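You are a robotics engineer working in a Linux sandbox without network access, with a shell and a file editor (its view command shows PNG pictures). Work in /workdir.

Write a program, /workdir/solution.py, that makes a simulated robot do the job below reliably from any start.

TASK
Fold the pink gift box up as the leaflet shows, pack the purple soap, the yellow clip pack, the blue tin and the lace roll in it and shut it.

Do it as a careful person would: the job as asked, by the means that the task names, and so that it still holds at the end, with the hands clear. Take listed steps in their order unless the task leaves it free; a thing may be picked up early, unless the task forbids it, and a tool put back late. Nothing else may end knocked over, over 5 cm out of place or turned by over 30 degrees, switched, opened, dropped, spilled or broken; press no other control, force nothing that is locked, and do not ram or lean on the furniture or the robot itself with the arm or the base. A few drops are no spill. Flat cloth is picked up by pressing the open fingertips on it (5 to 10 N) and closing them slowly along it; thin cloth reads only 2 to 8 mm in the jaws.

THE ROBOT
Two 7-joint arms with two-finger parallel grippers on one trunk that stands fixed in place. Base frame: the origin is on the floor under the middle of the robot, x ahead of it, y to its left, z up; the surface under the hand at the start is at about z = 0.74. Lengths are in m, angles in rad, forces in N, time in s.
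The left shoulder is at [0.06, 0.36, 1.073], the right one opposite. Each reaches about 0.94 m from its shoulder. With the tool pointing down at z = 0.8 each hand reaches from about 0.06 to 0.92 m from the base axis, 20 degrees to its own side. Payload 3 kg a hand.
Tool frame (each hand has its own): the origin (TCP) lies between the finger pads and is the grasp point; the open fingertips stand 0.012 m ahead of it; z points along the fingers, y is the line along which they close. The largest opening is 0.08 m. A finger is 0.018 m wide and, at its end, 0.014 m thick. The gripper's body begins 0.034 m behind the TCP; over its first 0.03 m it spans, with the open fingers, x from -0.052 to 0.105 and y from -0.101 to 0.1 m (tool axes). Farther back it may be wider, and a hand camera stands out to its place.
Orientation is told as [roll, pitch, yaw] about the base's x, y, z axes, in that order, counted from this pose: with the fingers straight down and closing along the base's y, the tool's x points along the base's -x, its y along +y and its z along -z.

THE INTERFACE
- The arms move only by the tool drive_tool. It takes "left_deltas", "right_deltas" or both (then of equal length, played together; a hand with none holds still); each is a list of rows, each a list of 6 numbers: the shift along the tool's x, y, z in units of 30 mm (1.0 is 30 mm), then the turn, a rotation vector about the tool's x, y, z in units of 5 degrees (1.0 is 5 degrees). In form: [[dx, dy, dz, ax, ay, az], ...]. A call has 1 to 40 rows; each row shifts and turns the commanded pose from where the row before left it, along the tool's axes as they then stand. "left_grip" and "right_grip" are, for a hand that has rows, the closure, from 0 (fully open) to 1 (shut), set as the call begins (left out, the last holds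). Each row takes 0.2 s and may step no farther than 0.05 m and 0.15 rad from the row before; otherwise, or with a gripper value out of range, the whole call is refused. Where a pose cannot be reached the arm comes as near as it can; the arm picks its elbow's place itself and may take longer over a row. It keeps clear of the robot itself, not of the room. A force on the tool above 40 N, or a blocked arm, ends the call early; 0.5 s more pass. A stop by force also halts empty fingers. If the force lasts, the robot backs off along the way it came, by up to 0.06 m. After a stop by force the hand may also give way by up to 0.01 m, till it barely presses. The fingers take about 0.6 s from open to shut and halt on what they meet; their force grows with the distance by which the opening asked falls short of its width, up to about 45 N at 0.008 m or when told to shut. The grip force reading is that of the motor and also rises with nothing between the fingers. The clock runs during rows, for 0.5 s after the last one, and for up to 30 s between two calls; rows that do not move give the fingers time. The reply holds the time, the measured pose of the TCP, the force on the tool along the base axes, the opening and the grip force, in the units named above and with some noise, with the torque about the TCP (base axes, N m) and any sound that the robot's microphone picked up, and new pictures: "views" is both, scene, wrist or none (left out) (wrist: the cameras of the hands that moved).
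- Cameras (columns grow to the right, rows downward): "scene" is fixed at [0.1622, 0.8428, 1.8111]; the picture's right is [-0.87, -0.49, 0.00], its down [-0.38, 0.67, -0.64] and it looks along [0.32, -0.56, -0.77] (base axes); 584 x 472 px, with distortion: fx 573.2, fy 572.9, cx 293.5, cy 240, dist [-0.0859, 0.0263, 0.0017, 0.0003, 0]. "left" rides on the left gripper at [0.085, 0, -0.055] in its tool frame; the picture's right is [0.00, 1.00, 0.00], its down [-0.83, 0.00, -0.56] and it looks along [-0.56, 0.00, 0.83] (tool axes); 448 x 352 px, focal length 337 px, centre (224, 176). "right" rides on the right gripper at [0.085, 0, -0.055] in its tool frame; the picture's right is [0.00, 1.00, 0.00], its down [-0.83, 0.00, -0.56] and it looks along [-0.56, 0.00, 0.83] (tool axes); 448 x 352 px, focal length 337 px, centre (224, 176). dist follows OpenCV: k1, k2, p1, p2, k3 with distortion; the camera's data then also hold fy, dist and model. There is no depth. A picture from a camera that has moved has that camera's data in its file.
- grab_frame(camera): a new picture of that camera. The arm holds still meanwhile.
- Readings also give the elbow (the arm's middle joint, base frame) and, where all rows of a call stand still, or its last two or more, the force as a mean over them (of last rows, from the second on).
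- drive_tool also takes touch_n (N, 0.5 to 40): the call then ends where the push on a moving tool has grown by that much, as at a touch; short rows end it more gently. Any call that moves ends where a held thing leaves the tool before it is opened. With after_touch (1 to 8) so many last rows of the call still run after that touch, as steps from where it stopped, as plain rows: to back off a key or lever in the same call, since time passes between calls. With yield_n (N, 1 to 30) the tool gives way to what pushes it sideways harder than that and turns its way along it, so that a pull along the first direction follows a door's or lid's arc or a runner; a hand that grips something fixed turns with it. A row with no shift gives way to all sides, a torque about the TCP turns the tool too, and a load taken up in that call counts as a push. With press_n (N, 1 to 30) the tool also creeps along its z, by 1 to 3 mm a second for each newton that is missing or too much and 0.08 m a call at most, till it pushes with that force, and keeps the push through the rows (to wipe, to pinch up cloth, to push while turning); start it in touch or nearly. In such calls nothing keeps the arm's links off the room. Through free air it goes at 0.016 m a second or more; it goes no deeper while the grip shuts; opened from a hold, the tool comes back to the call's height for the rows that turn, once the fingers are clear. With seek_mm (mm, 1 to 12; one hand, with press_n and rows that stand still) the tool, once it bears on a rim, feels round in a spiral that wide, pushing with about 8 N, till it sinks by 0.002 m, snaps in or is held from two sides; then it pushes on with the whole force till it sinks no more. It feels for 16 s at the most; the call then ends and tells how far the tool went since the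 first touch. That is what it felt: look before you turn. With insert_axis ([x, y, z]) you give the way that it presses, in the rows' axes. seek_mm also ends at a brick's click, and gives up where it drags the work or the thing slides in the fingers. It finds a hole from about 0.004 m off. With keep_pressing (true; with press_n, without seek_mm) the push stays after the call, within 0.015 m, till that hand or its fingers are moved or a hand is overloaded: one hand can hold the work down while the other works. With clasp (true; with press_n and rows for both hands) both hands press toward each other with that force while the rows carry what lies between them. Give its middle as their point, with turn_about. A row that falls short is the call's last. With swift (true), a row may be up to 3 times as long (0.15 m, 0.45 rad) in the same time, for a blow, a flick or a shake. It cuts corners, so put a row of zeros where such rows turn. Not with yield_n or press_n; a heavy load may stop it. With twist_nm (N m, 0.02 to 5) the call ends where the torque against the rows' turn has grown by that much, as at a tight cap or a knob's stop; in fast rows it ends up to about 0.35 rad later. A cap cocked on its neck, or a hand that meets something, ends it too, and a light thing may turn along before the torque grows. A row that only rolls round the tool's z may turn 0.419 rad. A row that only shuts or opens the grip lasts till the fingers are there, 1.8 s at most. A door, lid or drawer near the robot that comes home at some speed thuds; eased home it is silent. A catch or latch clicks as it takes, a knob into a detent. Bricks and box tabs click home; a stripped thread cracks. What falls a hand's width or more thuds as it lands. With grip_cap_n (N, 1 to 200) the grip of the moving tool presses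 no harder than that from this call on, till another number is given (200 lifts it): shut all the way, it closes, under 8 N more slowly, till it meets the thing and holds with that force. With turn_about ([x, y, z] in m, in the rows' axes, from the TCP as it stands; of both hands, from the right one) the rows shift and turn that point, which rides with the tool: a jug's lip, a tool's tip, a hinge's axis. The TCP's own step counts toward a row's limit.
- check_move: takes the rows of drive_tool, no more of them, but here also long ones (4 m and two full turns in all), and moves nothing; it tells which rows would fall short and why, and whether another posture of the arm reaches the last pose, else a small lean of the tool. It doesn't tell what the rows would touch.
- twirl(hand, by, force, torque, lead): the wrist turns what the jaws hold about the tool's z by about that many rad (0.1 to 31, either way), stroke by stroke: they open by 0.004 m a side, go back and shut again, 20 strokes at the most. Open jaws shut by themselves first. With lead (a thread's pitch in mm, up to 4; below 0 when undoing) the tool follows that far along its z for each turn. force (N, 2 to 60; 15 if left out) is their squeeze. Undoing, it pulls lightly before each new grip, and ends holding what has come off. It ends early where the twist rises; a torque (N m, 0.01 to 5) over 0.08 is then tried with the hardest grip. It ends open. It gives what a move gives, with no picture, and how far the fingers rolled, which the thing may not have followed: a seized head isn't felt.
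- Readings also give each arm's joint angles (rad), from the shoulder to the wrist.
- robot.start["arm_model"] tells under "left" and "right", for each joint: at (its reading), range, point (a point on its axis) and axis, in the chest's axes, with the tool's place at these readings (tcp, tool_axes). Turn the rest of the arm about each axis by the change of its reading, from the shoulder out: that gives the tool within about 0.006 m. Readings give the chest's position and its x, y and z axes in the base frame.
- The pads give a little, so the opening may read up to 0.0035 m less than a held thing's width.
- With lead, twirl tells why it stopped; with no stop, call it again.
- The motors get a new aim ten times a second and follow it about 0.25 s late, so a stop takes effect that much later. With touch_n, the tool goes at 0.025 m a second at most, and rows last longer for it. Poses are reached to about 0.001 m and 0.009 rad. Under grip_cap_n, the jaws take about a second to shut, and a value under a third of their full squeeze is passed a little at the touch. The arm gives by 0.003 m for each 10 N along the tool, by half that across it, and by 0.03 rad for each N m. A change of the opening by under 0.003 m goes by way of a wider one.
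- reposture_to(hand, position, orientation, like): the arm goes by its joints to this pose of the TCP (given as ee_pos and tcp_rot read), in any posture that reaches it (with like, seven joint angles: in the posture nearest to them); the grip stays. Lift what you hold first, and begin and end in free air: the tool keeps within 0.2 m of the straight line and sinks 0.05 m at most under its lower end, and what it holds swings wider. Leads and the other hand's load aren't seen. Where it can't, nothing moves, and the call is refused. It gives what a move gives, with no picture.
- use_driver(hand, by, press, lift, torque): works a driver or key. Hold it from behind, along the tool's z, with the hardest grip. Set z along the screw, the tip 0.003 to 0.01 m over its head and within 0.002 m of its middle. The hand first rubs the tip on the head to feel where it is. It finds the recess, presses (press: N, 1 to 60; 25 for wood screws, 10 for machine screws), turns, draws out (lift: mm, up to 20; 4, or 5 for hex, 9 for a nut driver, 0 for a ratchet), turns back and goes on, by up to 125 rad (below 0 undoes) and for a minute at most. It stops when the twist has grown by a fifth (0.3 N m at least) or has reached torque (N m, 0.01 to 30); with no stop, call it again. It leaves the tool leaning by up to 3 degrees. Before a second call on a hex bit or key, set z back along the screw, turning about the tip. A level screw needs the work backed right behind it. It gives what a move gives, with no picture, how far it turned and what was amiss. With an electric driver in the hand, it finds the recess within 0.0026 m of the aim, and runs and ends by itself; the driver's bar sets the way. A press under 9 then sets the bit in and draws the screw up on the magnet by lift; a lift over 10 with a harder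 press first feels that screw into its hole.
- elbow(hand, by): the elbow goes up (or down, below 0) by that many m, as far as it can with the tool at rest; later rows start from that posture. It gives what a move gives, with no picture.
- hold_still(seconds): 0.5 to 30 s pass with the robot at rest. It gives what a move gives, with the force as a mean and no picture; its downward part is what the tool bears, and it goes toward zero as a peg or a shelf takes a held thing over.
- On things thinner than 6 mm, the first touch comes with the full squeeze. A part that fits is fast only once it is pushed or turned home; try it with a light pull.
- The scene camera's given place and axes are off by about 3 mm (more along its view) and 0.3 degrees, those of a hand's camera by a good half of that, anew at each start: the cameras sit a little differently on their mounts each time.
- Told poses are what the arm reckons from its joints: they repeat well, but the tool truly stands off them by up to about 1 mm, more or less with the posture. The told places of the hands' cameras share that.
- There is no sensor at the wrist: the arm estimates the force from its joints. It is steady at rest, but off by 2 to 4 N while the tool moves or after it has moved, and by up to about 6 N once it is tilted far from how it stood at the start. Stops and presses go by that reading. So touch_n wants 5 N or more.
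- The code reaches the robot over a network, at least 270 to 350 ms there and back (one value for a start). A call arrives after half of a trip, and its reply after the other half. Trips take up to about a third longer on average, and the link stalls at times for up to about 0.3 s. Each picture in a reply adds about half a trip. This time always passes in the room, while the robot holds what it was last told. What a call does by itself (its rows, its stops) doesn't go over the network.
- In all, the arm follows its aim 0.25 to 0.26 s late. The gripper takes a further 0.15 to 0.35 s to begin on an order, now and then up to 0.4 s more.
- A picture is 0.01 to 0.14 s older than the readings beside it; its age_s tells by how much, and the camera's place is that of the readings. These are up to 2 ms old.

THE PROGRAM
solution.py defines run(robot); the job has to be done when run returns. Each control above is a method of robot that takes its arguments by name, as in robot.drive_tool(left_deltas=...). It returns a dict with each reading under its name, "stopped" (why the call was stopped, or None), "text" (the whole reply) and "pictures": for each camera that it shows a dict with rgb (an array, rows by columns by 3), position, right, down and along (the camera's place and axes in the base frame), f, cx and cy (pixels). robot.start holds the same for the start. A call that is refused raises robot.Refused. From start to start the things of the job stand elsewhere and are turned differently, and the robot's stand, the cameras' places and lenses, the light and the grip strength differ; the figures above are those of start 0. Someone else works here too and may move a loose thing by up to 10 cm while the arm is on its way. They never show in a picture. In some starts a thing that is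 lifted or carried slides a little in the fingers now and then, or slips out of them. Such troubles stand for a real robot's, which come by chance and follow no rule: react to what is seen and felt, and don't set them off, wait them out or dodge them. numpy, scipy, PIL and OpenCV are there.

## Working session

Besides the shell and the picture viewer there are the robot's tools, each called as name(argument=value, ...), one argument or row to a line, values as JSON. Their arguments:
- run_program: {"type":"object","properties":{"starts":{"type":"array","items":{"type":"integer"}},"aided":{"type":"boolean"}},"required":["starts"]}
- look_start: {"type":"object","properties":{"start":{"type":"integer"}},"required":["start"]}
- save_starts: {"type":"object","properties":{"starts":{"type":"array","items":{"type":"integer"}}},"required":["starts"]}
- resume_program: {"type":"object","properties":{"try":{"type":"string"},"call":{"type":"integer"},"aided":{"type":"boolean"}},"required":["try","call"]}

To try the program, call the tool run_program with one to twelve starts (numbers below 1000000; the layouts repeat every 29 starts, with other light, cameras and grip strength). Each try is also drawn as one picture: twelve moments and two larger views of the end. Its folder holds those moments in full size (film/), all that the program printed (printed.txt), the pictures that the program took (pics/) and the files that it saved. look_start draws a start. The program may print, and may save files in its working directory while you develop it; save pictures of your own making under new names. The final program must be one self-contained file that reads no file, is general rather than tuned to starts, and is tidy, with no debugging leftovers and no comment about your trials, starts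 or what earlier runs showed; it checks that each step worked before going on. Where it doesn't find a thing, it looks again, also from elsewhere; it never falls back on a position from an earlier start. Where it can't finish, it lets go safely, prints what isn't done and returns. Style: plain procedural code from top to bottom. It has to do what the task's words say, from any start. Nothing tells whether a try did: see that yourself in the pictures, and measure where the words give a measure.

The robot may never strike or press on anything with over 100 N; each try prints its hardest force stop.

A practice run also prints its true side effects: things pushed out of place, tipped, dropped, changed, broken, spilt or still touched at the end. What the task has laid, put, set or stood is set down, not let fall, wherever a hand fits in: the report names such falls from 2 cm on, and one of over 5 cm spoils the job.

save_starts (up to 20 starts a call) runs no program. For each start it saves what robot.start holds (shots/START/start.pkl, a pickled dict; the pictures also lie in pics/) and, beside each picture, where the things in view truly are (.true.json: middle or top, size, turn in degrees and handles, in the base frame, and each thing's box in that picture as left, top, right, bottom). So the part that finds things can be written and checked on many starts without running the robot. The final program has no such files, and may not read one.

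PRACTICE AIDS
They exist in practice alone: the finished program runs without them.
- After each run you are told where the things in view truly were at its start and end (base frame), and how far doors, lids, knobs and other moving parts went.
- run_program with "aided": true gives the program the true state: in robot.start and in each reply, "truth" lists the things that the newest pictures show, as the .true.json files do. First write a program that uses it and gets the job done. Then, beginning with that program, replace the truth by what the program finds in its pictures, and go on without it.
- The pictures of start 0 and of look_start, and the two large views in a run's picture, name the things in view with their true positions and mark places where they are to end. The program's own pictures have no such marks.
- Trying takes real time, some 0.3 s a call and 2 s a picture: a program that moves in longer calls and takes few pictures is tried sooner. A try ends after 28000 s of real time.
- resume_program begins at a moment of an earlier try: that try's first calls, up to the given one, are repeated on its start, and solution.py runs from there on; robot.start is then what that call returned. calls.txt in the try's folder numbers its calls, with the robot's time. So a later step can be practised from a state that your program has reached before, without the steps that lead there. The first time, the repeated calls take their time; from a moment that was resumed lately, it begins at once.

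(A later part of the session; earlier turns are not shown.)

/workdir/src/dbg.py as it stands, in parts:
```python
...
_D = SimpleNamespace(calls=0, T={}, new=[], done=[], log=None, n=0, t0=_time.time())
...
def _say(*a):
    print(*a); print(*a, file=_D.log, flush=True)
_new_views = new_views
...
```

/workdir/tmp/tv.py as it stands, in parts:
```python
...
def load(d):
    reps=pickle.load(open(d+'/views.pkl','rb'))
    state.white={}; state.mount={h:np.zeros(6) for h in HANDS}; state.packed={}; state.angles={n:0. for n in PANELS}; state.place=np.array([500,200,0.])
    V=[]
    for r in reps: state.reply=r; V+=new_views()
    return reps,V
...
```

```bash
cd /workdir && cat src/p2.py
```

```text
# ---------------------------------------------------------------- the card

CARD = 3.0
NAME_OF = {1: "right", -1: "left"}


def rectangle(u0, u1, v0, v1):
    return [(u0, v0), (u1, v0), (u1, v1), (u0, v1)]


def describe_panels():
    """For each panel: its parent, a point of its crease, the way it runs from there, its outline."""
    panels = {
        "base": (None, None, None, rectangle(-91.5, 91.5, -66.6, 66.6)),
        "front wall": ("base", (0, -66.7), (0, -1), rectangle(-93, 93, -115.7, -66.7)),
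        "wall top": ("front wall", (0, -115.7), (0, -1), rectangle(-89, 89, -122.2, -115.7)),
        "inner wall": ("wall top", (0, -122.2), (0, -1), [
            (86.5, -169), (89, -122.2), (-89, -122.2), (-86.5, -169), (-67, -169), (-67, -172),
            (-33, -172), (-33, -169), (33, -169), (33, -172), (67, -172), (67, -169)]),
        "back wall": ("base", (0, 66.6), (0, 1), rectangle(-91.5, 91.5, 66.6, 115.5)),
        "lid": ("back wall", (0, 115.5), (0, 1), rectangle(-88.2, 88.2, 115.5, 238.4)),
        "flap": ("lid", (0, 238.4), (0, 1), [(-82, 238.4), (82, 238.4), (71, 280), (-71, 280)]),
    }
    for s, name in NAME_OF.items():
        def placed(outline):
            return [(s * u, v) for u, v in outline[::s]]
        side = name + " side"
        panels[side] = ("base", (s * 91.5, 0), (s, 0), placed(rectangle(91.5, 141, -64, 64)))
        panels[name + " front ear"] = (side, (0, -63), (0, -1), placed(
            [(95, -123), (128, -123), (139, -102), (139, -63), (95, -63)]))
        panels[name + " back ear"] = (side, (0, 63), (0, 1), placed(
            [(95, 63), (139, 63), (139, 100), (128, 120), (95, 120)]))
        panels[name + " wing"] = ("lid", (s * 87.5, 0), (s, 0), placed(
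            [(87.5, 120.3), (101.5, 127.5), (114.4, 141), (128.2, 167), (128.2, 217), (87.5, 232.3)]))
    return panels


PANELS = describe_panels()


def panel_frames(place, angles):
    """Where each panel is, in the base frame."""
    frames = {}
    for name, (parent, crease, way, _) in PANELS.items():
        if parent is None:
            frames[name] = on_table(place)
        else:
            axis = np.array([way[1], -way[0], 0.0])
            frames[name] = frames[parent] @ turned_about((*crease, CARD / 2), axis * angles[name])
    return frames


def outline(name, z, spacing=None):
    """A panel's corners at that height, or points along its edges with their outward normals."""
    corners = np.array([(u, v, z) for u, v in PANELS[name][3]], float)
    if spacing is None:
        return corners
    points, normals = [], []
    for a, b in zip(corners, np.roll(corners, -1, 0)):
        length = np.linalg.norm(b - a)
        count = max(1, int(length / spacing))
        points += [a + (b - a) * (k + 0.5) / count for k in range(count)]
        normals += [np.cross(b - a, (0, 0, 1)) / length] * count
    return np.array(points), np.array(normals)


EDGE_POINTS = {(name, z): outline(name, z, 4.0) for name in PANELS for z in (0.0, CARD)}


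# ---------------------------------------------------------------- pictures

HAND_BLOCKS = [((-22, 22), (-103, 103), (-110, -32)), ((-54, 107), (-22, 22), (-97, -43)),
               ((-75, 75), (-90, 90), (-330, -105))]
LOAD_BLOCK = ((-38, 38), (-38, 38), (-2, 23))


def block_corners(block):
    return np.array([(x, y, z) for x in block[0] for y in block[1] for z in block[2]], float)


def camera(view, mount=None):
    mount = state.mount[view.hand] if mount is None else mount
    return view.told @ frame(mount[:3], mount[3:])


def pixels(view, points, eye=None):
    eye = camera(view) if eye is None else eye
    seen = (points - eye[:3, 3]) @ eye[:3, :3]
    return view.focal * seen[..., :2] / np.maximum(seen[..., 2:], 5) + view.centre


def on_plane(view, spots, z):
    """Where the rays through these pixels meet the level plane z over the table."""
    eye = camera(view)
    rays = np.insert((spots - view.centre) / view.focal, 2, 1, axis=-1) @ eye[:3, :3].T
    return eye[:3, 3] + rays * (TABLE_Z + z - eye[2, 3]) / np.minimum(rays[..., 2:], -0.01)


def fill(image, spots, value):
    cv2.fillPoly(image, [np.round(np.clip(spots, -4000, 4000) * 16).astype(np.int32)], value, shift=4)


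def sample(image, spots):
    """The image's values at these pixels, 0 outside it."""
    return cv2.remap(image, spots.astype(np.float32), None, cv2.INTER_LINEAR, borderValue=0)


def make_view(hand, picture):
    """A hand camera's picture with its geometry, its colours and the part the hands leave free."""
    told = frame(np.array(picture["position"]) * 1000)
    told[:3, :3] = np.column_stack([picture["right"], picture["down"], picture["along"]])
    view = SimpleNamespace(hand=hand, told=told, focal=picture["f"],
                           centre=np.array([picture["cx"], picture["cy"]]) - 0.5)
    rgb = cv2.GaussianBlur(picture["rgb"].astype(np.float32), (0, 0), 0.6)
    if hand not in state.white:
        state.white[hand] = table_colour(rgb)
    view.rgb = rgb / state.white[hand]
    red, green, blue = np.moveaxis(view.rgb, 2, 0)
    view.tint = red + 0.7 * blue - 1.7 * green
    view.pink = np.clip(((view.tint - 3) / (green + 10) - 0.08) / 0.2, 0, 1) * (blue < 1.1 * red + 2)
    view.free = np.ones(red.shape, np.uint8)
    for owner in HANDS:
        gap = opening(owner) / 2
        blocks = [((-12, 10), (s * (gap - 3), s * (gap + 27)), (-45, 13)) for s in (-1, 1)]
        blocks += [LOAD_BLOCK] * state.pinching[owner]
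        for block in blocks + (HAND_BLOCKS if owner != hand else []):
            corners = apply(tool_pose(owner), block_corners(block))
            if ((corners - told[:3, 3]) @ told[:3, 2]).min() > 5:
                fill(view.free, cv2.convexHull(pixels(view, corners).astype(np.float32))[:, 0], 0)
    grid = np.stack(np.meshgrid(np.arange(red.shape[1]), np.arange(red.shape[0])), -1)
    view.rays = np.insert((grid - view.centre) / view.focal, 2, 1, axis=-1).astype(np.float32)
    view.ground = on_plane(view, grid, 0)
    return view


def table_colour(rgb):
    """The commonest hue among a picture's bright pixels, as factors on red, green and blue."""
    bright = rgb[rgb[..., 1] > 0.6 * np.percentile(rgb[..., 1], 90)] + 1
    hues = np.log(bright / bright[:, 1:2])
    counts, reds, blues = np.histogram2d(hues[:, 0], hues[:, 2], 50, [(-0.3, 0.3)] * 2)
    i, j = np.unravel_index(cv2.GaussianBlur(counts, (0, 0), 1.5).argmax(), counts.shape)
    near = np.abs(hues - (reds[i], 0, blues[j])).max(1) < 0.06
    return np.exp(np.median(hues[near], 0)).astype(np.float32)


def new_views():
    return [make_view(hand, picture) for hand, picture in state.reply["pictures"].items() if hand in HANDS]


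MAP_CORNER, MAP_CELL = (100, -560), 4.0


def plan_grid(cell):
    """Points that cover the table, rows along x and columns along y."""
    xs, ys = np.arange(MAP_CORNER[0], 1000, cell), np.arange(MAP_CORNER[1], 800, cell)
    return np.stack(np.meshgrid(xs, ys, indexing="ij"), -1)


def from_above(view, image, grid, z=0.0):
    points = np.concatenate([grid, np.full(grid.shape[:2] + (1,), TABLE_Z + z)], -1)
    return sample(image.astype(np.float32), pixels(view, points))


def plain_background(view):
    """The pixels behind which there is only the table, so that pink there is the box."""
    x, y = view.ground[..., 0], view.ground[..., 1]
    return (x > state.edge + 3) & (x < state.edge + TABLE_DEPTH + 10) & (y > -340) & (y < 750)


# ---------------------------------------------------------------- finding the box

BACKGROUND, CUT_EDGE = -1, -2


def draw(view, place, angles):
    """For each pixel the number of the panel whose pink face shows there, and each panel's face."""
    into_camera = np.linalg.inv(camera(view))
    labels = np.full(view.free.shape, BACKGROUND, np.int16)
    nearness = np.zeros(view.free.shape, np.float32)
    shown = {}
    for number, (name, pose) in enumerate(panel_frames(place, angles).items()):
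        low, high = (apply(into_camera @ pose, outline(name, z)) for z in (0.0, CARD))
        shown[name] = CARD if (high[0] - low[0]) @ high[0] < 0 else 0.0
        faces = [(number, high), (number, low[::-1])]
        faces += [(CUT_EDGE, np.array([low[k - 1], low[k], high[k], high[k - 1]])) for k in range(len(low))]
        for label, corners in faces:
            (ax, ay, az), (bx, by, bz) = corners[1] - corners[0], corners[2] - corners[1]
            normal = np.array([ay * bz - az * by, az * bx - ax * bz, ax * by - ay * bx])
            if normal @ corners[0] > -1e-6 or corners[:, 2].max() < 5:
                continue
            spots = view.focal * corners[:, :2] / np.maximum(corners[:, 2:], 5) + view.centre
            left, top = np.maximum(spots.min(0), 0).astype(int)
            right, bottom = np.maximum(spots.max(0) + 2, 0).astype(int)
            window = np.s_[top:bottom, left:right]
            inside = np.zeros(labels[window].shape, np.uint8)
            if inside.size:
                fill(inside, spots - (left, top), 1)
                near = view.rays[window] @ (normal / (normal @ corners[0])).astype(np.float32)
                near *= 1.002 if label >= 0 else 1.0
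                front = (inside > 0) & (near > nearness[window])
                nearness[window][front] = near[front]
                labels[window][front] = label
    return labels, shown


def known_pixels(view, labels):
    """The pixels whose colour the drawing can tell."""
    known = (view.free > 0) & (plain_background(view) | (labels != BACKGROUND))
    if state.packing:
        corners = apply(box_frame(), block_corners(((-88, 88), (-58, 66), (3, 30))))
        inside = np.zeros(labels.shape, np.uint8)
        fill(inside, cv2.convexHull(pixels(view, corners).astype(np.float32))[:, 0], 1)
        known &= (inside == 0) | (labels < 0) | (view.pink > 0.5)
    return known


def agreement(views, place, angles):
    """Pink pixels that the box so drawn explains, less those it wrongly claims."""
    total = 0.0
    for view in views:
        labels = draw(view, place, angles)[0]
        gain = np.where(plain_background(view), 2 * view.pink - 1, view.pink - 1) * view.free
        total += gain[labels >= 0].sum()
    return total


def mismatch(views):
    """The share of the box's picture that disagrees with its drawing, thin slivers aside."""
    wrong = area = 0
    for view in views:
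        labels = draw(view, state.place, state.angles)[0]
        known = known_pixels(view, labels)
        differs = (known & (np.abs((labels >= 0) - view.pink) > 0.7)).astype(np.uint8)
        wrong += cv2.morphologyEx(differs, cv2.MORPH_OPEN, np.ones((5, 5), np.uint8)).sum()
        area += (known & (labels >= 0)).sum()
    return wrong / (area + 3000)


def edge_matches(view, reach):
    """For points on the panels' outlines, the nearby pixel where the pink ends."""
    labels, shown = draw(view, state.place, state.angles)
    known = known_pixels(view, labels)
    bare = (known & (labels < 0)).astype(np.float32)
    offsets = np.arange(-reach - 2, reach + 2.1, 0.5)
    matches = []
    for number, (name, pose) in enumerate(panel_frames(state.place, state.angles).items()):
        points, outward = EDGE_POINTS[name, shown[name]]
        spots = pixels(view, apply(pose, points))
        along = pixels(view, apply(pose, points + np.cross(outward, (0, 0, 1)))) - spots
        across = pixels(view, apply(pose, points + outward)) - spots
        normals = along[:, ::-1] * (1, -1) / (np.linalg.norm(along, axis=1, keepdims=True) + 1e-9)
        normals *= np.sign((normals * across).sum(1))[:, None]
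        line = spots[:, None] + offsets[:, None] * normals[:, None]
        face = (known & (labels == number)).astype(np.float32)
        good = sample(face, (spots - 2 * normals)[:, None])[:, 0] > 0.7
        good &= sample(bare, (spots + 1.5 * normals)[:, None])[:, 0] > 0.5
        good &= sample(view.free.astype(np.float32), line).min(1) > 0.9
        tint, pink = sample(view.tint, line), sample(view.pink, line)
        fall = (tint[:, 2:-6] - tint[:, 6:-2]) / (np.abs(tint[:, :-8]) + 3) * (pink[:, :-8] > 0.5)
        best = (fall * (1 - 0.3 * np.abs(offsets[4:-4]) / reach))[:, 1:-1].argmax(1) + 1
        before, peak, after = (fall[np.arange(len(best)), best + k] for k in (-1, 0, 1))
        fine = np.clip((before - after) / np.minimum(before - 2 * peak + after, -1e-3) / 2, -1, 1)
        found = spots + (offsets[4:-4][best] + fine / 2)[:, None] * normals
        good &= peak > 0.25
        if good.any():
            matches.append((name, points[good], normals[good], found[good]))
    return matches


def fit(views, loose=(), calibrate=False, reaches=(10, 6, 4, 3), give=20.0):
    """Refine the box's place, the angles named and, if asked, the cameras' mounts."""
    def unpack(values):
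        angles = dict(state.angles, **dict(zip(loose, values[3:])))
        mounts = dict(zip(HANDS, values[-12:].reshape(2, 6))) if calibrate else state.mount
        return values[:3], angles, mounts

    def errors(values):
        place, angles, mounts = unpack(values)
        frames = panel_frames(place, angles)
        parts = [np.zeros(0)]
        for view, found in zip(views, matches):
            eye = camera(view, mounts[view.hand])
            parts += [((pixels(view, apply(frames[name], points), eye) - spots) * normals).sum(1)
                      for name, points, normals, spots in found]
        return np.concatenate(parts)

    values = np.array([*state.place, *(state.angles[name] for name in loose)], float)
    prior, doubt = values.copy(), [give, give, give / 2] + [3] * len(loose)
    if calibrate:
        values = np.concatenate([values] + [state.mount[hand] for hand in HANDS])
        prior = np.append(prior, np.zeros(12))
        doubt += [0.4, 0.4, 0.4, 0.04, 0.04, 0.04] * 2
    stiffness = 1 / np.array(doubt) ** 2
    for reach in reaches:
        matches = [edge_matches(view, reach) for view in views]
        now = errors(values)
        slopes = np.column_stack([(errors(values + 0.05 * one) - now) / 0.05 for one in np.eye(len(values))])
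        change = np.zeros(len(values))
        for scale in (reach, reach / 2, reach / 4, reach / 4):
            weights = 1 / (1 + ((now + slopes @ change) / scale) ** 2) ** 2
            change = np.linalg.solve(slopes.T * weights @ slopes + np.diag(stiffness),
                                     stiffness * (prior - values) - slopes.T * weights @ now)
        values = values + change
        state.place, state.angles, state.mount = unpack(values)


def search(views, yaws, half=95):
    """Put the box where its shadow from each camera best covers the pink, among these yaws."""
    grid = plan_grid(MAP_CELL)
    gains = [from_above(view, np.where(plain_background(view), 2 * view.pink - 1, view.pink - 1) * view.free, grid)
             for view in views]
    best = -np.inf
    for yaw in yaws:
        frames = panel_frames((*state.place[:2], yaw), state.angles)
        score = 0
        for view, gain in zip(views, gains):
            eye, shadow = camera(view)[:3, 3], np.zeros((2 * half + 1,) * 2, np.float32)
            for name, pose in frames.items():
                rays = apply(pose, outline(name, CARD / 2)) - eye
                ground = eye + rays * (TABLE_Z - eye[2]) / np.minimum(rays[:, 2:], -20)
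                fill(shadow, (ground[:, 1::-1] - state.place[1::-1]) / MAP_CELL + half, 1)
            score = score + cv2.filter2D(gain, -1, shadow, borderType=cv2.BORDER_CONSTANT)
        if score.max() > best:
            best, place = score.max(), (*grid[np.unravel_index(score.argmax(), score.shape)], yaw)
    state.place = np.array(place, float)


def scan(views, choices):
    """Take the set of angles, among these and the present ones, that agrees best with the pictures."""
    options = [state.angles] + [dict(state.angles, **choice) for choice in choices]
    state.angles = max(options, key=lambda angles: agreement(views, state.place, angles))


def find_table_edge(views):
    """The x at which the dark floor gives way to the table."""
    grid = plan_grid(2.0)
    rise, count = 0, 0
    for view in views:
        light = from_above(view, np.log(view.rgb[..., 1] + 15), grid)
        free = from_above(view, view.free, grid) > 0.9
        both = free[6:] & free[:-6]
        rise = rise + (np.clip(light[6:] - light[:-6], -0.6, 0.6) * both).sum(1)
        count = count + both.sum(1)
    rise = cv2.GaussianBlur(rise / (count + 60), (0, 0), 2.0).ravel()
    return grid[3 + rise[:230].argmax(), 0, 0]


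# ---------------------------------------------------------------- finding the goods

def good_kind(size, across, drop, slot, zone):
    """Its size, the size that the jaws span, where it is set down, where it is pushed and the room it may take."""
    return SimpleNamespace(size=size, round=size[0] == size[1], across=across, drop=drop, slot=slot, zone=zone)


GOODS = {"yellow clip pack": good_kind((40, 70, 17), 40, (33, 6), (59, 6), ((31, -46), (85, 62))),
         "lace roll": good_kind((48, 48, 18), 48, (-32, 27), (-56, 32), ((-85, 1), (-24, 64))),
         "blue tin": good_kind((48, 48, 18), 48, (-32, -22), (-56, -17), ((-85, -47), (-24, 64))),
         "purple soap": good_kind((44, 66, 18), 66, (4, 8), (4, 8), ((-85, -46), (85, 62)))}
BOARD_TOP = 8.0
CORE_RADIUS = 5.5


def circle(radius, z, count=24):
    angles = np.arange(count) * 360 / count
    return np.column_stack([radius * cos(angles), radius * sin(angles), np.full(count, z)])


def good_rim(name, z, inset=0):
    width, length, _ = GOODS[name].size
    if GOODS[name].round:
        return circle(width / 2 - inset, z)
    return block_corners(((inset - width / 2, width / 2 - inset), (inset - length / 2, length / 2 - inset), (z,)))


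def hues(view):
    red, green, blue = np.moveaxis(view.rgb, 2, 0) + 4
    return np.log(red / green), np.log(blue / green)


def colour_masks(view):
    """Which pixels show each good's colour and the board's; the lace roll is known by its tan core."""
    a, b = hues(view)
    return {"purple soap": (a > 0.05) & (b > 0.3) & (b > a + 0.08),
            "yellow clip pack": (b < -0.55) & (b < -4 * a) & (a > 0),
            "blue tin": (a < -0.2) & (b > 0.25),
            "lace roll": (a - b > 0.14) & (b < -0.06),
            "board": (a - b > 0.2) & (b < -0.08)}


def share(view, mask, points):
    """The share of these points that the mask covers in the picture."""
    return sample(mask.astype(np.float32), pixels(view, points)[None]).mean()


def in_box(spot):
    """A spot of the table in the box frame, and whether it is between the walls."""
    u, v, _ = apply(np.linalg.inv(box_frame()), (*spot[:2], TABLE_Z))
    return np.array([u, v]), abs(u) < 90 and abs(v) < 64


def fit_good(name, view, hull, level):
    """The place (x, y, yaw) of a good whose top, and maybe its sides, span this hull, and the misfit."""
    height = level + GOODS[name].size[2]
    if name == "lace roll":
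        top = solid = circle(CORE_RADIUS, height)
    else:
        top = good_rim(name, height - 0.5, 0.8)
        solid = np.vstack([top, good_rim(name, level + 1, 0.8)])
    ways = circle(1, 0)[:, :2].T
    seen = (hull @ ways).max(0) + 0.5

    def errors(place):
        least, most = ((pixels(view, apply(on_table(place), points)) @ ways).max(0) for points in (top, solid))
        return seen - np.clip(seen, least, most)

    spot = on_plane(view, (hull.min(0) + hull.max(0)) / 2, height)
    best = min((least_squares(errors, (*spot[:2], yaw), loss="soft_l1", max_nfev=15) for yaw in (1, 61, 121)),
               key=lambda result: result.cost)
    return best.x, np.sqrt((best.fun ** 2).mean()) * np.linalg.norm(spot - camera(view)[:3, 3]) / view.focal


def sight(name, view):
    """Where a good lies flat in this picture: its place and the height of what it lies on, or None."""
    masks, (a, b) = colour_masks(view), hues(view)
    height = GOODS[name].size[2]
    mask = cv2.morphologyEx((masks[name] & (view.rgb.max(2) > 20)).astype(np.uint8), cv2.MORPH_OPEN, np.ones((2, 2)))
    count, parts = cv2.connectedComponents(cv2.dilate(mask, np.ones((5, 5) if name == "lace roll" else (11, 11))))
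    clear = cv2.erode(view.free, np.ones((3, 3)), borderValue=0) > 0
    found = []
    for number in range(1, count):
        blob = (parts == number) & (mask > 0)
        if blob.sum() < 30 or not clear[blob].all():
            continue
        hull = cv2.convexHull(np.argwhere(blob)[:, ::-1].astype(np.float32))[:, 0] - 0.5
        spot = on_plane(view, (hull.min(0) + hull.max(0)) / 2, height + 4)
        if not state.edge < spot[0] < state.edge + TABLE_DEPTH + 10:
            continue
        if name == "lace roll" and share(view, np.hypot(a, b) < 0.12, spot + circle(15, 0)) < 0.85:
            continue
        on_board = share(view, masks["board"], spot + circle(38, -height)) > 0.25
        level = CARD if in_box(spot)[1] else BOARD_TOP * on_board
        place, misfit = fit_good(name, view, hull, level)
        if misfit < 2.0:
            found.append((misfit, SimpleNamespace(place=place, level=level)))
    return min(found, key=lambda one: one[0])[1] if found else None


def map_obstacles(views):
    """Note how far each spot of the table is from the board and the goods; False if none is seen."""
    grid = plan_grid(MAP_CELL)
    taken = np.zeros(grid.shape[:2], np.uint8)
    for view in views:
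        masks = [mask for name, mask in colour_masks(view).items() if name != "lace roll"]
        coloured = np.any(masks, 0) & (view.rgb.max(2) > 45) & (view.free > 0)
        taken |= from_above(view, coloured, grid, 10) > 0.5
    taken &= (grid[..., 0] > state.edge) & (grid[..., 0] < state.edge + TABLE_DEPTH + 10)
    taken = cv2.morphologyEx(taken, cv2.MORPH_OPEN, np.ones((3, 3), np.uint8))
    parts = cv2.findContours(taken, cv2.RETR_EXTERNAL, cv2.CHAIN_APPROX_SIMPLE)[0]
    for part in parts:
        cv2.fillConvexPoly(taken, cv2.convexHull(part), 1)
    if taken.sum() * MAP_CELL ** 2 < 20000:
        return False
    state.board = grid[taken > 0].mean(0)
    state.room = MAP_CELL * (cv2.distanceTransform(1 - taken, cv2.DIST_L2, 5)
                             - cv2.distanceTransform(taken, cv2.DIST_L2, 5))
    return True
```

```bash
cd /workdir && sed -i 's/    print(\*a); print(\*a, file=_D.log, flush=True)/    print(*a, file=_D.log, flush=True)/' src/dbg.py && cat >> src/dbg.py <<'EOF'
_print = print
def print(*a, **k):
    if 'file' not in k and _D.log: _print('!!', *a, file=_D.log, flush=True)
    _print(*a, **k)
EOF
cat > tmp/j.py <<'EOF'
import pickle,numpy as np
np.set_printoptions(precision=3,suppress=True,linewidth=200)
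s=pickle.load(open('shots/14/start.pkl','rb'))
for h in ('left','right'):
    m=s['arm_model'][h]
    for k,v in m.items(): print(h,k,np.array(v))
for f in ('runs/076_start14/v006.pkl','runs/076_start14/v007.pkl','runs/076_start26/v008.pkl','runs/076_start26/v009.pkl'):
    r=pickle.load(open(f,'rb'))['state']['reply']
    print(f,r['left_joint angles'],r['left_ee_pos'],r['left_tcp_rot'],r['left_elbow'])
EOF
python3 tmp/j.py; grep -n "carry" -A14 runs/076_start14/log.txt | cut -c1-260 | head -40
```

```text
left at [ 0.012 -0.207  0.006  2.353  0.001  0.996  0.018]
left range [[-2.862  2.862]
 [-1.728  1.728]
 [-2.862  2.862]
 [ 0.105  3.037]
 [-2.862  2.862]
 [-0.576  3.124]
 [-3.648  2.077]]
left point [[ 0.06   0.36   0.   ]
 [ 0.06   0.36   0.   ]
 [-0.005  0.361  0.309]
 [ 0.076  0.359  0.326]
 [ 0.443  0.353  0.187]
 [ 0.443  0.353  0.187]
 [ 0.531  0.351  0.08 ]]
left axis [[ 0.     0.    -1.   ]
 [ 0.012  1.     0.   ]
 [ 0.206 -0.003 -0.979]
 [ 0.018  1.     0.001]
 [-0.839  0.015  0.543]
 [ 0.018  1.     0.   ]
 [ 0.    -0.     1.   ]]
left slides [False False False False False False False]
left tcp [ 0.531  0.351 -0.02 ]
left tool_axes [[-1. -0.  0.]
 [-0.  1.  0.]
 [ 0.  0. -1.]]
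right at [ 0.343 -0.032  0.084  2.093  0.003  1.081  0.425]
right range [[-2.862  2.862]
 [-1.728  1.728]
 [-2.862  2.862]
 [ 0.105  3.037]
 [-2.862  2.862]
 [-0.576  3.124]
 [-3.648  2.077]]
right point [[ 0.06  -0.36   0.   ]
 [ 0.06  -0.36   0.   ]
 [ 0.05  -0.363  0.316]
 [ 0.125 -0.329  0.319]
 [ 0.469 -0.173  0.211]
 [ 0.469 -0.173  0.211]
 [ 0.549 -0.137  0.104]]
right axis [[ 0.     0.     1.   ]
 [-0.336  0.942  0.   ]
 [-0.031 -0.011  1.   ]
 [-0.414  0.91  -0.003]
 [ 0.804  0.364 -0.47 ]
 [-0.413  0.911 -0.001]
 [ 0.    -0.001 -1.   ]]
right slides [False False False False False False False]
right tcp [ 0.549 -0.137  0.004]
right tool_axes [[-1.    -0.001 -0.   ]
 [-0.001  1.    -0.001]
 [ 0.    -0.001 -1.   ]]
runs/076_start14/v006.pkl [0.037, -0.051, 0.084, 2.957, -0.963, 0.08, -0.267] [0.3759, 0.2638, 0.8402] [0.202, 0.002, -1.344] [0.1261, 0.351, 1.3931]
runs/076_start14/v007.pkl [-0.157, 0.449, 0.091, 2.077, -2.845, -0.571, -0.145] [0.4926, 0.3291, 0.8528] [0.204, 0.045, -2.96] [0.2699, 0.386, 1.322]
runs/076_start26/v008.pkl [-0.143, 0.04, 0.304, 2.869, -0.866, 0.033, -0.641] [0.409, 0.2385, 0.8403] [0.213, -0.002, -1.662] [0.154, 0.3488, 1.3861]
runs/076_start26/v009.pkl [-0.003, 0.517, 0.119, 2.051, -2.845, -0.569, -0.323] [0.4775, 0.249, 0.8312] [0.215, 0.045, 2.974] [0.287, 0.351, 1.307]
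24:  carry [518. 220. -80.]
25-23 t=79 l[-109.     0.1   88.4] F[ 1 -1  0] o40 r[-128.7 -406.8  260. ] F[-1  0  0] o80
26-24 t=81 l[-96.4  -0.3  27.7] F[ 0 -2  1] o40
27-25 t=84 l[-96.3   0.1  27.8] F[ 0 -1  0] o3/24
28-26 t=92 l[22.4 21.8 28.8] F[-1  0  0] o3/23
29-27 t=94 l[-96.3   0.3  28.7] F[ 0 -1  0] o30
30-28 t=95 l[-105.6   -0.8   73. ] F[1 0 0] o30 left hand out of reach, approached as far as the arm can: row 3 (row 3: joint 5, 6 at its end (1 is at the shoulder); short by 0.007 m and 0.0 rad)
31-29 t=96 l[-107.1   -2.2   79.6] F[1 0 0] o30 left hand out of reach, approached as far as the arm can: row 1 (row 1: joint 5, 6 at its end (1 is at the shoulder); short by 0.009 m and 0.0 rad)
32-30 t=97 l[-107.9   -2.9   85.5] F[ 0  0 -1] o30 left hand out of reach, approached as far as the arm can: row 1 (row 1: joint 5, 6 at its end (1 is at the shoulder); short by 0.009 m and 0.0 rad)
33-31 t=98 l[-109.8   -4.3   91.7] F[0 0 0] o30 left hand out of reach, approached as far as the arm can: row 1 (row 1: joint 5, 6 at its end (1 is at the shoulder); short by 0.009 m and 0.0 rad)
34-32 t=100 l[-109.4   -5.5  101.2] F[ 0  0 -1] o80 r[ 339.4 -129.4  260.1] F[ 0 -1  0] o80 left hand out of reach, approached as far as the arm can: row 1 (row 1: joint 5, 6 at its end (1 is at the shoulder); short by 0.024 m and 0.017 rad)
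35-33 t=102 l[-109.4   -5.5  101.1] F[0 0 0] o80 r[ 339.5 -129.5  260. ] F[ 0 -1  0] o80
36-  look v7 c33 t=102 at[517,219,-80] mm=0.006 err[-1.2,-0.5,-0.4] RS=-0/0
37-34 CHECK 1.0s 12 left hand would fall short: row 1, 2, 3, 4 (row 1: joint 5, 6 at its end (1 is at the shoulder); short by 0.08 m and 0.017 rad; another posture of the arm reach
38-35 CHECK 3.2s 12 left hand would fall short: row 1, 2, 3, 4 (row 1: joint 5, 6 at its end (1 is at the shoulder); short by 0.08 m and 0.017 rad; another posture of the arm reach
```

```bash
cd /workdir && grep -n "side (call" -A34 runs/076_start7/log.txt | cut -c1-200 | head -52; echo; grep -n "side (call" -A14 runs/076_start1/log.txt | cut -c1-200 | tail -16
```

```text
6:left side (call 3, real 15)
7-4 CHECK 0.8s 12 every row is in reach
8-7 t=26 l[-165.2   40.2   74.9] F[0 0 1] o5 r[ 58.  -26.9  78.7] F[-2 -1  1] o72
9-8 t=28 r[ 58.  -27.3  13.7] F[-1  0  1] o72
10-9 t=31 r[ 59.  -25.9   6.7] F[-4 -6 16] o72
11-10 t=33 l[-155.7   40.2    6.7] F[0 1 2] o5
12-11 t=36 l[-156.3   39.8    0.2] F[-1  0  7] o5
13-12 t=40 l[-146.7   40.5    0.5] F[-7  2  8] o5
14-13 t=46 l[-134.2   40.1   27.9] F[-2 -1  0] o5
15-14 t=48 l[-154.6   39.9    2.2] F[1 0 1] o5
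16-15 t=55 l[-70.2  39.5  26.7] F[ 1 -1  2] o5
17-16 t=62 l[-70.6  40.   26. ] F[ 0 -1  0] o5 r[ 60.7 -25.    6.9] F[ 0  0 14] o72
18-17 t=64 l[-134.7   39.8   73. ] F[0 0 1] o5
19-18 t=65 r[ 57.9 -27.5  77. ] F[-1  0  0] o72
20-19 t=72 l[  8.9 224.3 220. ] F[1 0 0] o80 r[   3.6 -116.4  219.9] F[-1 -1  0] o80
21-  look v5 c19 t=72 at[582,208,0] mm=0.000 err[-1.1,0.0,0.1] LS=-0
22-20 CHECK 0.9s 12 every row is in reach
23-23 t=82 l[57.1 26.9 78.9] F[1 1 0] o72 r[-166.   -39.7   74.8] F[-2 -1  0] o3
24-24 t=84 l[57.3 27.7 13.2] F[1 1 0] o72
25-25 t=87 l[57.9 26.8  6.6] F[-1  3 19] o72
26-26 t=89 r[-157.   -40.     6.4] F[-2  0  1] o3
27-27 t=92 r[-156.2  -39.9    0.5] F[-1  0  5] o3
28-28 t=97 r[-147.9  -40.2    0.4] F[-8 -3  3] o3
29-29 t=102 r[-135.5  -39.9   27.7] F[-2  0  0] o3
30-30 t=105 r[-154.8  -40.1    3.1] F[-2  0  1] o3
31-31 t=111 r[-71.4 -39.9  27.3] F[-2  0  1] o3
32-32 t=118 l[59.9 26.8  6.6] F[ 4  3 17] o72 r[-71.4 -39.9  27.4] F[-2  0  1] o3
33-33 t=120 r[-134.7  -39.4   73.4] F[-1 -1  0] o3
34-34 t=122 l[57.1 26.7 78.9] F[1 1 1] o72
35-35 t=127 l[  6.6 223.8 220. ] F[ 1 -1 -1] o80 r[   6.2 -116.1  220.2] F[-1  0  0] o80
36-  look v7 c35 t=127 at[583,208,0] mm=0.000 err[-0.8,-0.4,0.4] LS=1
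37-36 CHECK 1.2s 12 every row is in reach
38-39 t=137 l[-166.8   39.9   75.5] F[1 1 0] o4 r[ 57.8 -27.3  78.3] F[-1  0  0] o72
39-40 t=139 r[ 57.3 -26.8  12.8] F[-1  0  0] o72
40-41 t=142 r[ 58.7 -25.4   6.9] F[-4 -4 15] o72

--
37:right side (call 35, real 147)
38-36 CHECK 1.2s 12 every row is in reach
39-39 t=134 l[-43.3 -40.7  77.8] F[-1  0 -1] o4 r[166.1 -40.3  75. ] F[-1  1  1] o5
40-40 t=136 l[-43.2 -40.3  12.2] F[ 1  1 -1] o4
41-41 t=139 l[-42.6 -40.9   5.8] F[-7  5 23] o4
42-42 t=141 r[155.9 -40.2   6.8] F[0 3 3] o5
43-43 t=144 r[155.8 -40.3  -0.1] F[0 4 5] o5
44-44 t=149 r[150.2 -41.1   0.6] F[11  2  0] o4
45-45 t=154 r[140.  -41.5  31. ] F[10  2  2] o5
46-46 t=157 r[154.8 -40.    1.8] F[-2  1  2] o5
47-47 t=163 r[ 72.2 -40.1  28.2] F[4 3 4] o5
48-48 t=170 l[-42.5 -42.    5.6] F[-5  3 24] o4 r[ 72.  -40.2  27.9] F[4 3 4] o5
49-49 t=172 r[133.2 -40.1  72.8] F[1 2 0] o5
50-50 t=174 l[-43.6 -39.7  77.5] F[ 1  1 -1] o4
51-51 t=179 l[-58.5 213.4 220.1] F[1 0 0] o80 r[  58.5 -106.4  220.4] F[ 0  2 -1] o80
```

```bash
cd /workdir && for s in 1 7 15 12; do echo "== $s"; grep -B2 "STOP" runs/076_start$s/log.txt | grep -B2 -i "force\|overload" | cut -c1-230 | head -12; done; echo; for s in 0 20 8; do echo "== $s"; grep -A14 "^front wall" runs/076_start$s/log.txt | grep -v CHECK | cut -c1-150 | tail -11; done
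```

```text
== 1
233 t=744 r[ 43.4 193.4   5.6] F[ 2 -2 18] o3
234 t=746 l[-143.2  191.5    6.4] F[0 1 0] o5
235 t=748 l[-143.4  191.5    0.6] F[-1  1  2] o5 STOP stopped in row 8 (left hand): the force on the tool passed its limit at 40 N (the readings are from after the stop); the commanded pose is now the measured one
--
309 t=972 l[-316.1  253.2  260.1] F[ 1  2 -1] o80 r[306.9 -21.5 121. ] F[-3  2  0] o66
310 t=974 r[307.6 -21.8  38. ] F[0 2 2] o66
311 t=976 r[307.3 -21.1  25.8] F[0 3 1] o66 STOP stopped in row 5 (right hand): the force on the tool changed by as much as was asked; the commanded pose now lies on the row's line, as far along as the tool got
== 7
41 t=142 r[ 58.7 -25.4   6.9] F[-4 -4 15] o72
42 t=144 l[-156.5   40.7    6.2] F[-1  0  1] o4
43 t=147 l[-156.4   40.6    0.6] F[1 1 0] o4 STOP stopped in row 10 (left hand): the force on the tool passed its limit at 40 N (the readings are from after the stop); the commanded pose is now the measured one
== 15
182 t=552 r[ 42.8 193.9   5.8] F[ 3 -4 16] o3
183 t=554 l[-143.6  191.4    5.7] F[-2  0  1] o5
184 t=557 l[-143.3  191.9    0.9] F[ 0 -1  0] o5 STOP stopped in row 8 (left hand): the force on the tool passed its limit at 40 N (the readings are from after the stop); the commanded pose is now the measured one
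--
193 t=580 l[-143.   190.9    6.2] F[-2  1  2] o4
194 t=583 l[-143.   192.3    0.6] F[-4  1  9] o4
195 t=586 l[-138.2  191.8    0.6] F[0 0 1] o4 STOP stopped in row 13 (left hand): the force on the tool passed its limit at 40 N (the readings are from after the stop); the commanded pose is now the measured one
--
279 t=844 l[ 32.9   5.9 130.5] F[-1 -2  1] o39/12 r[ 573.7 -264.9  260.5] F[ 1 -1 -1] o80
280 t=846 l[33.5  5.3 68.2] F[-2 -1  1] o39/12
281 t=850 l[33.   6.5 11.2] F[-3  0  0] o39/12 STOP stopped in row 13 (left hand): the force on the tool changed by as much as was asked; the commanded pose now lies on the row's line, as far along as the tool got
--
== 12
28 t=88 l[-149.8   -0.3    1.1] F[-21   0   7] o5
29 t=94 l[-139.6   -0.7   29.8] F[-15   1   6] o5
30 t=95 l[-143.5   -0.3   26.4] F[-1  1  0] o5 STOP stopped in row 3 (right hand): the force on the tool passed its limit at 40 N (the readings are from after the stop); the commanded pose is now the measured one

== 0
111 t=348 l[-91.4  30.   29.7] F[-1  2  2] o2/45
112 t=350 r[ -15.  -216.1    7.8] F[ 1 -1  1] o54
113 t=353 r[ -14.8 -216.1    2. ] F[ 2 -4  8] o54
114 t=358 r[ -14.9 -206.7    2.3] F[ 4 -9  7] o53
115 t=364 r[ -14.1 -191.    34.3] F[  4 -13   3] o53
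116 t=368 r[  52.2 -220.8    6.6] F[ 0  0 -1] o54
117 t=373 r[ 52.3 -88.3  87.9] F[ 1 -1  0] o54
118 t=379 l[-91.6  30.4  30. ] F[-1  4  1] o2/45 r[ 52.  -88.2  87.7] F[ 2 -1  0] o54
119 t=383 r[  52.1 -186.    56.3] F[ 1 -1  1] o54
120 t=387 r[  51.5 -104.1   73.4] F[ 0 -1  0] o54
121 t=390 r[ 52.3 -87.   53.9] F[ 2 -1  0] o54
== 20
117 t=357 l[-111.3   -0.6   87.6] F[ 1 -1  0] o40 r[ 275.2 -183.7  259.8] F[-1  0  0] o80
118 t=359 l[-97.5  -0.6  26.9] F[-1 -1 -1] o40
119 t=361 l[-97.5  -0.6  27. ] F[ 0 -1 -1] o3/44
120 t=366 l[-115.4   33.5   28.1] F[ 0 -2  0] o3/44
121 t=368 l[-98.1  -1.1  28.1] F[ 1 -3 -1] o30
122 t=369 l[-109.8   -0.9   78.1] F[-1 -2  0] o30
123 t=375 l[-130.7  162.6  221.1] F[-2 -1  0] o80 r[130.1 -55.2 220.1] F[ 0 -1  0] o80
  look v23 c123 t=375 at[485,141,-50] mm=0.000 err[-0.5,-0.4,0.3] FW=-1/0 WT=1/-0 IW=1
127 t=385 l[-96.   29.8  89.9] F[-1 -1  1] o40 r[ -15.5 -226.2   90.1] F[ 0  0 -1] o54
128 t=387 l[-96.4  30.   29.6] F[-1  0  1] o40
129 t=389 l[-91.5  30.   30.1] F[ 0 -1  1] o3/44
== 8
117 t=349 l[106.   -0.2  89. ] F[0 0 2] o40 r[ 244.6 -212.7  260.2] F[0 2 0] o80
118 t=351 l[95.4  0.  27.6] F[ 0 -1  2] o40
119 t=353 l[95.5 -0.1 27.5] F[ 0 -1  1] o3/31
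120 t=357 l[112.6  40.3  27.9] F[-1 -1  1] o3/32
121 t=359 l[95.9 -0.3 28. ] F[ 0 -1  1] o30
122 t=360 l[104.2   0.1  79.4] F[ 0 -1 -2] o30
123 t=366 l[-131.   163.6  220.1] F[ 1 -1  0] o80 r[130.1 -55.8 219.5] F[ 0  1 -2] o80
  look v23 c123 t=366 at[487,161,-50] mm=0.000 err[-1.3,0.7,0.1] FW=-1/0 WT=1/0 IW=1
127 t=376 l[-95.7  29.6  89.9] F[ 0 -1  0] o40 r[ -15.3 -226.    89.8] F[1 3 1] o54
128 t=378 l[-95.8  30.1  29.3] F[-1  0  1] o40
129 t=380 l[-92.3  30.1  29.7] F[1 0 0] o3/31
```

```bash
cd /workdir && ls runs/076_start1 | grep -v "^ck_\|^v0" ; grep -ril "hardest" runs/07* 2>/dev/null | head; tail -5 runs/076_start1/printed.txt; grep -n "235\|236" runs/076_start1/calls.txt | head -4 | cut -c1-300; for s in 0 20 22 8 1 4; do echo "== $s"; grep -A22 "^front wall" runs/076_start$s/log.txt | grep -A5 "r\[ *-1[45]\.\|l\[ *1[45]\." | grep -v "CHECK\|l\[.*r\[" | cut -c1-110 | head -5; done
```

```text
calls.txt
film
film.png
log.txt
pics
printed.txt
solution.py
runs/074_start1/v026.pkl
runs/074_start1/ck_192.pkl
runs/074_start1/ck_169.pkl
runs/074_start1/v025.pkl
runs/074_start1/v027.pkl
runs/076_start1/v040.pkl
runs/076_start1/v064.pkl
runs/076_start1/v046.pkl
runs/076_start1/v035.pkl
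runs/076_start1/ck_382.pkl
  carry [ 504.    0. -100.]
  look v66 c382 t=1177 at[506,0,-100] mm=0.000 err[0.6,0.3,0.2] WT=42/83 BW=36 L=3/2 LF=103/103 RW=53/52 LW=51/51
  look v68 c403 t=1250 at[467,16,-100] mm=0.000 err[0.7,-0.4,-0.3] WT=42/83 BW=90 L=65/64 LF=102/103 RW=88/88 LW=88/88
  look v70 c414 t=1289 at[468,15,-100] mm=0.000 err[0.3,-0.5,-0.1] WT=39/83 BW=89 L=93/93 LF=102/102 RW=88/88 LW=88/88
The box is folded, packed and shut.
71:71 235.4 s drive_tool
72:72 236.6 s drive_tool
235:235 748.1 s drive_tool
236:236 751.6 s drive_tool
== 0
110 t=346 l[-95.4  30.3  29.6] F[0 0 1] o40
111 t=348 l[-91.4  30.   29.7] F[-1  2  2] o2/45
112 t=350 r[ -15.  -216.1    7.8] F[ 1 -1  1] o54
113 t=353 r[ -14.8 -216.1    2. ] F[ 2 -4  8] o54
114 t=358 r[ -14.9 -206.7    2.3] F[ 4 -9  7] o53
== 20
128 t=387 l[-96.4  30.   29.6] F[-1  0  1] o40
129 t=389 l[-91.5  30.   30.1] F[ 0 -1  1] o3/44
130 t=391 r[ -15.2 -215.8    8.2] F[ 0 -1  0] o54
131 t=394 r[ -15.5 -216.3    2.1] F[-1 -3  5] o54
132 t=398 r[ -14.4 -205.8    2.8] F[ 3 -9  6] o53
== 22
140 t=442 r[95.1 30.  30.7] F[ 0 -1  1] o40
141 t=444 r[91.9 29.7 29.6] F[-1 -1  1] o3/36
142 t=446 l[  15.5 -215.8    8. ] F[2 1 1] o54
143 t=449 l[  14.5 -216.     1.9] F[-1 -1  5] o54
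144 t=454 l[  14.4 -205.9    2. ] F[ -1 -10   8] o53
== 8
128 t=378 l[-95.8  30.1  29.3] F[-1  0  1] o40
129 t=380 l[-92.3  30.1  29.7] F[1 0 0] o3/31
130 t=382 r[ -14.9 -215.7    8.2] F[-1  1 -2] o54
131 t=384 r[ -15.  -215.9    1.8] F[ 1 -2  4] o54
132 t=389 r[ -15.3 -206.7    2.3] F[  3 -11   6] o52
== 1
114 t=373 l[-95.4  31.1  30.4] F[1 2 0] o40
115 t=375 l[-91.2  30.4  29.9] F[1 1 1] o3/31
116 t=377 r[ -15.1 -216.     7.7] F[-2  1  0] o54
117 t=380 r[ -14.8 -216.3    2.1] F[ 0 -1  7] o54
118 t=384 r[ -14.9 -207.4    2.1] F[ -1 -11   8] o53
== 4
108 t=344 l[-95.8  30.   30.1] F[1 1 1] o40
109 t=345 l[-91.3  29.9  29.9] F[3 0 3] o3/36
110 t=347 r[ -14.9 -215.5    7.5] F[0 0 2] o54
111 t=350 r[ -15.3 -215.8    2.2] F[0 0 6] o54
112 t=355 r[ -14.3 -206.7    2.5] F[ 3 -6  5] o53
```

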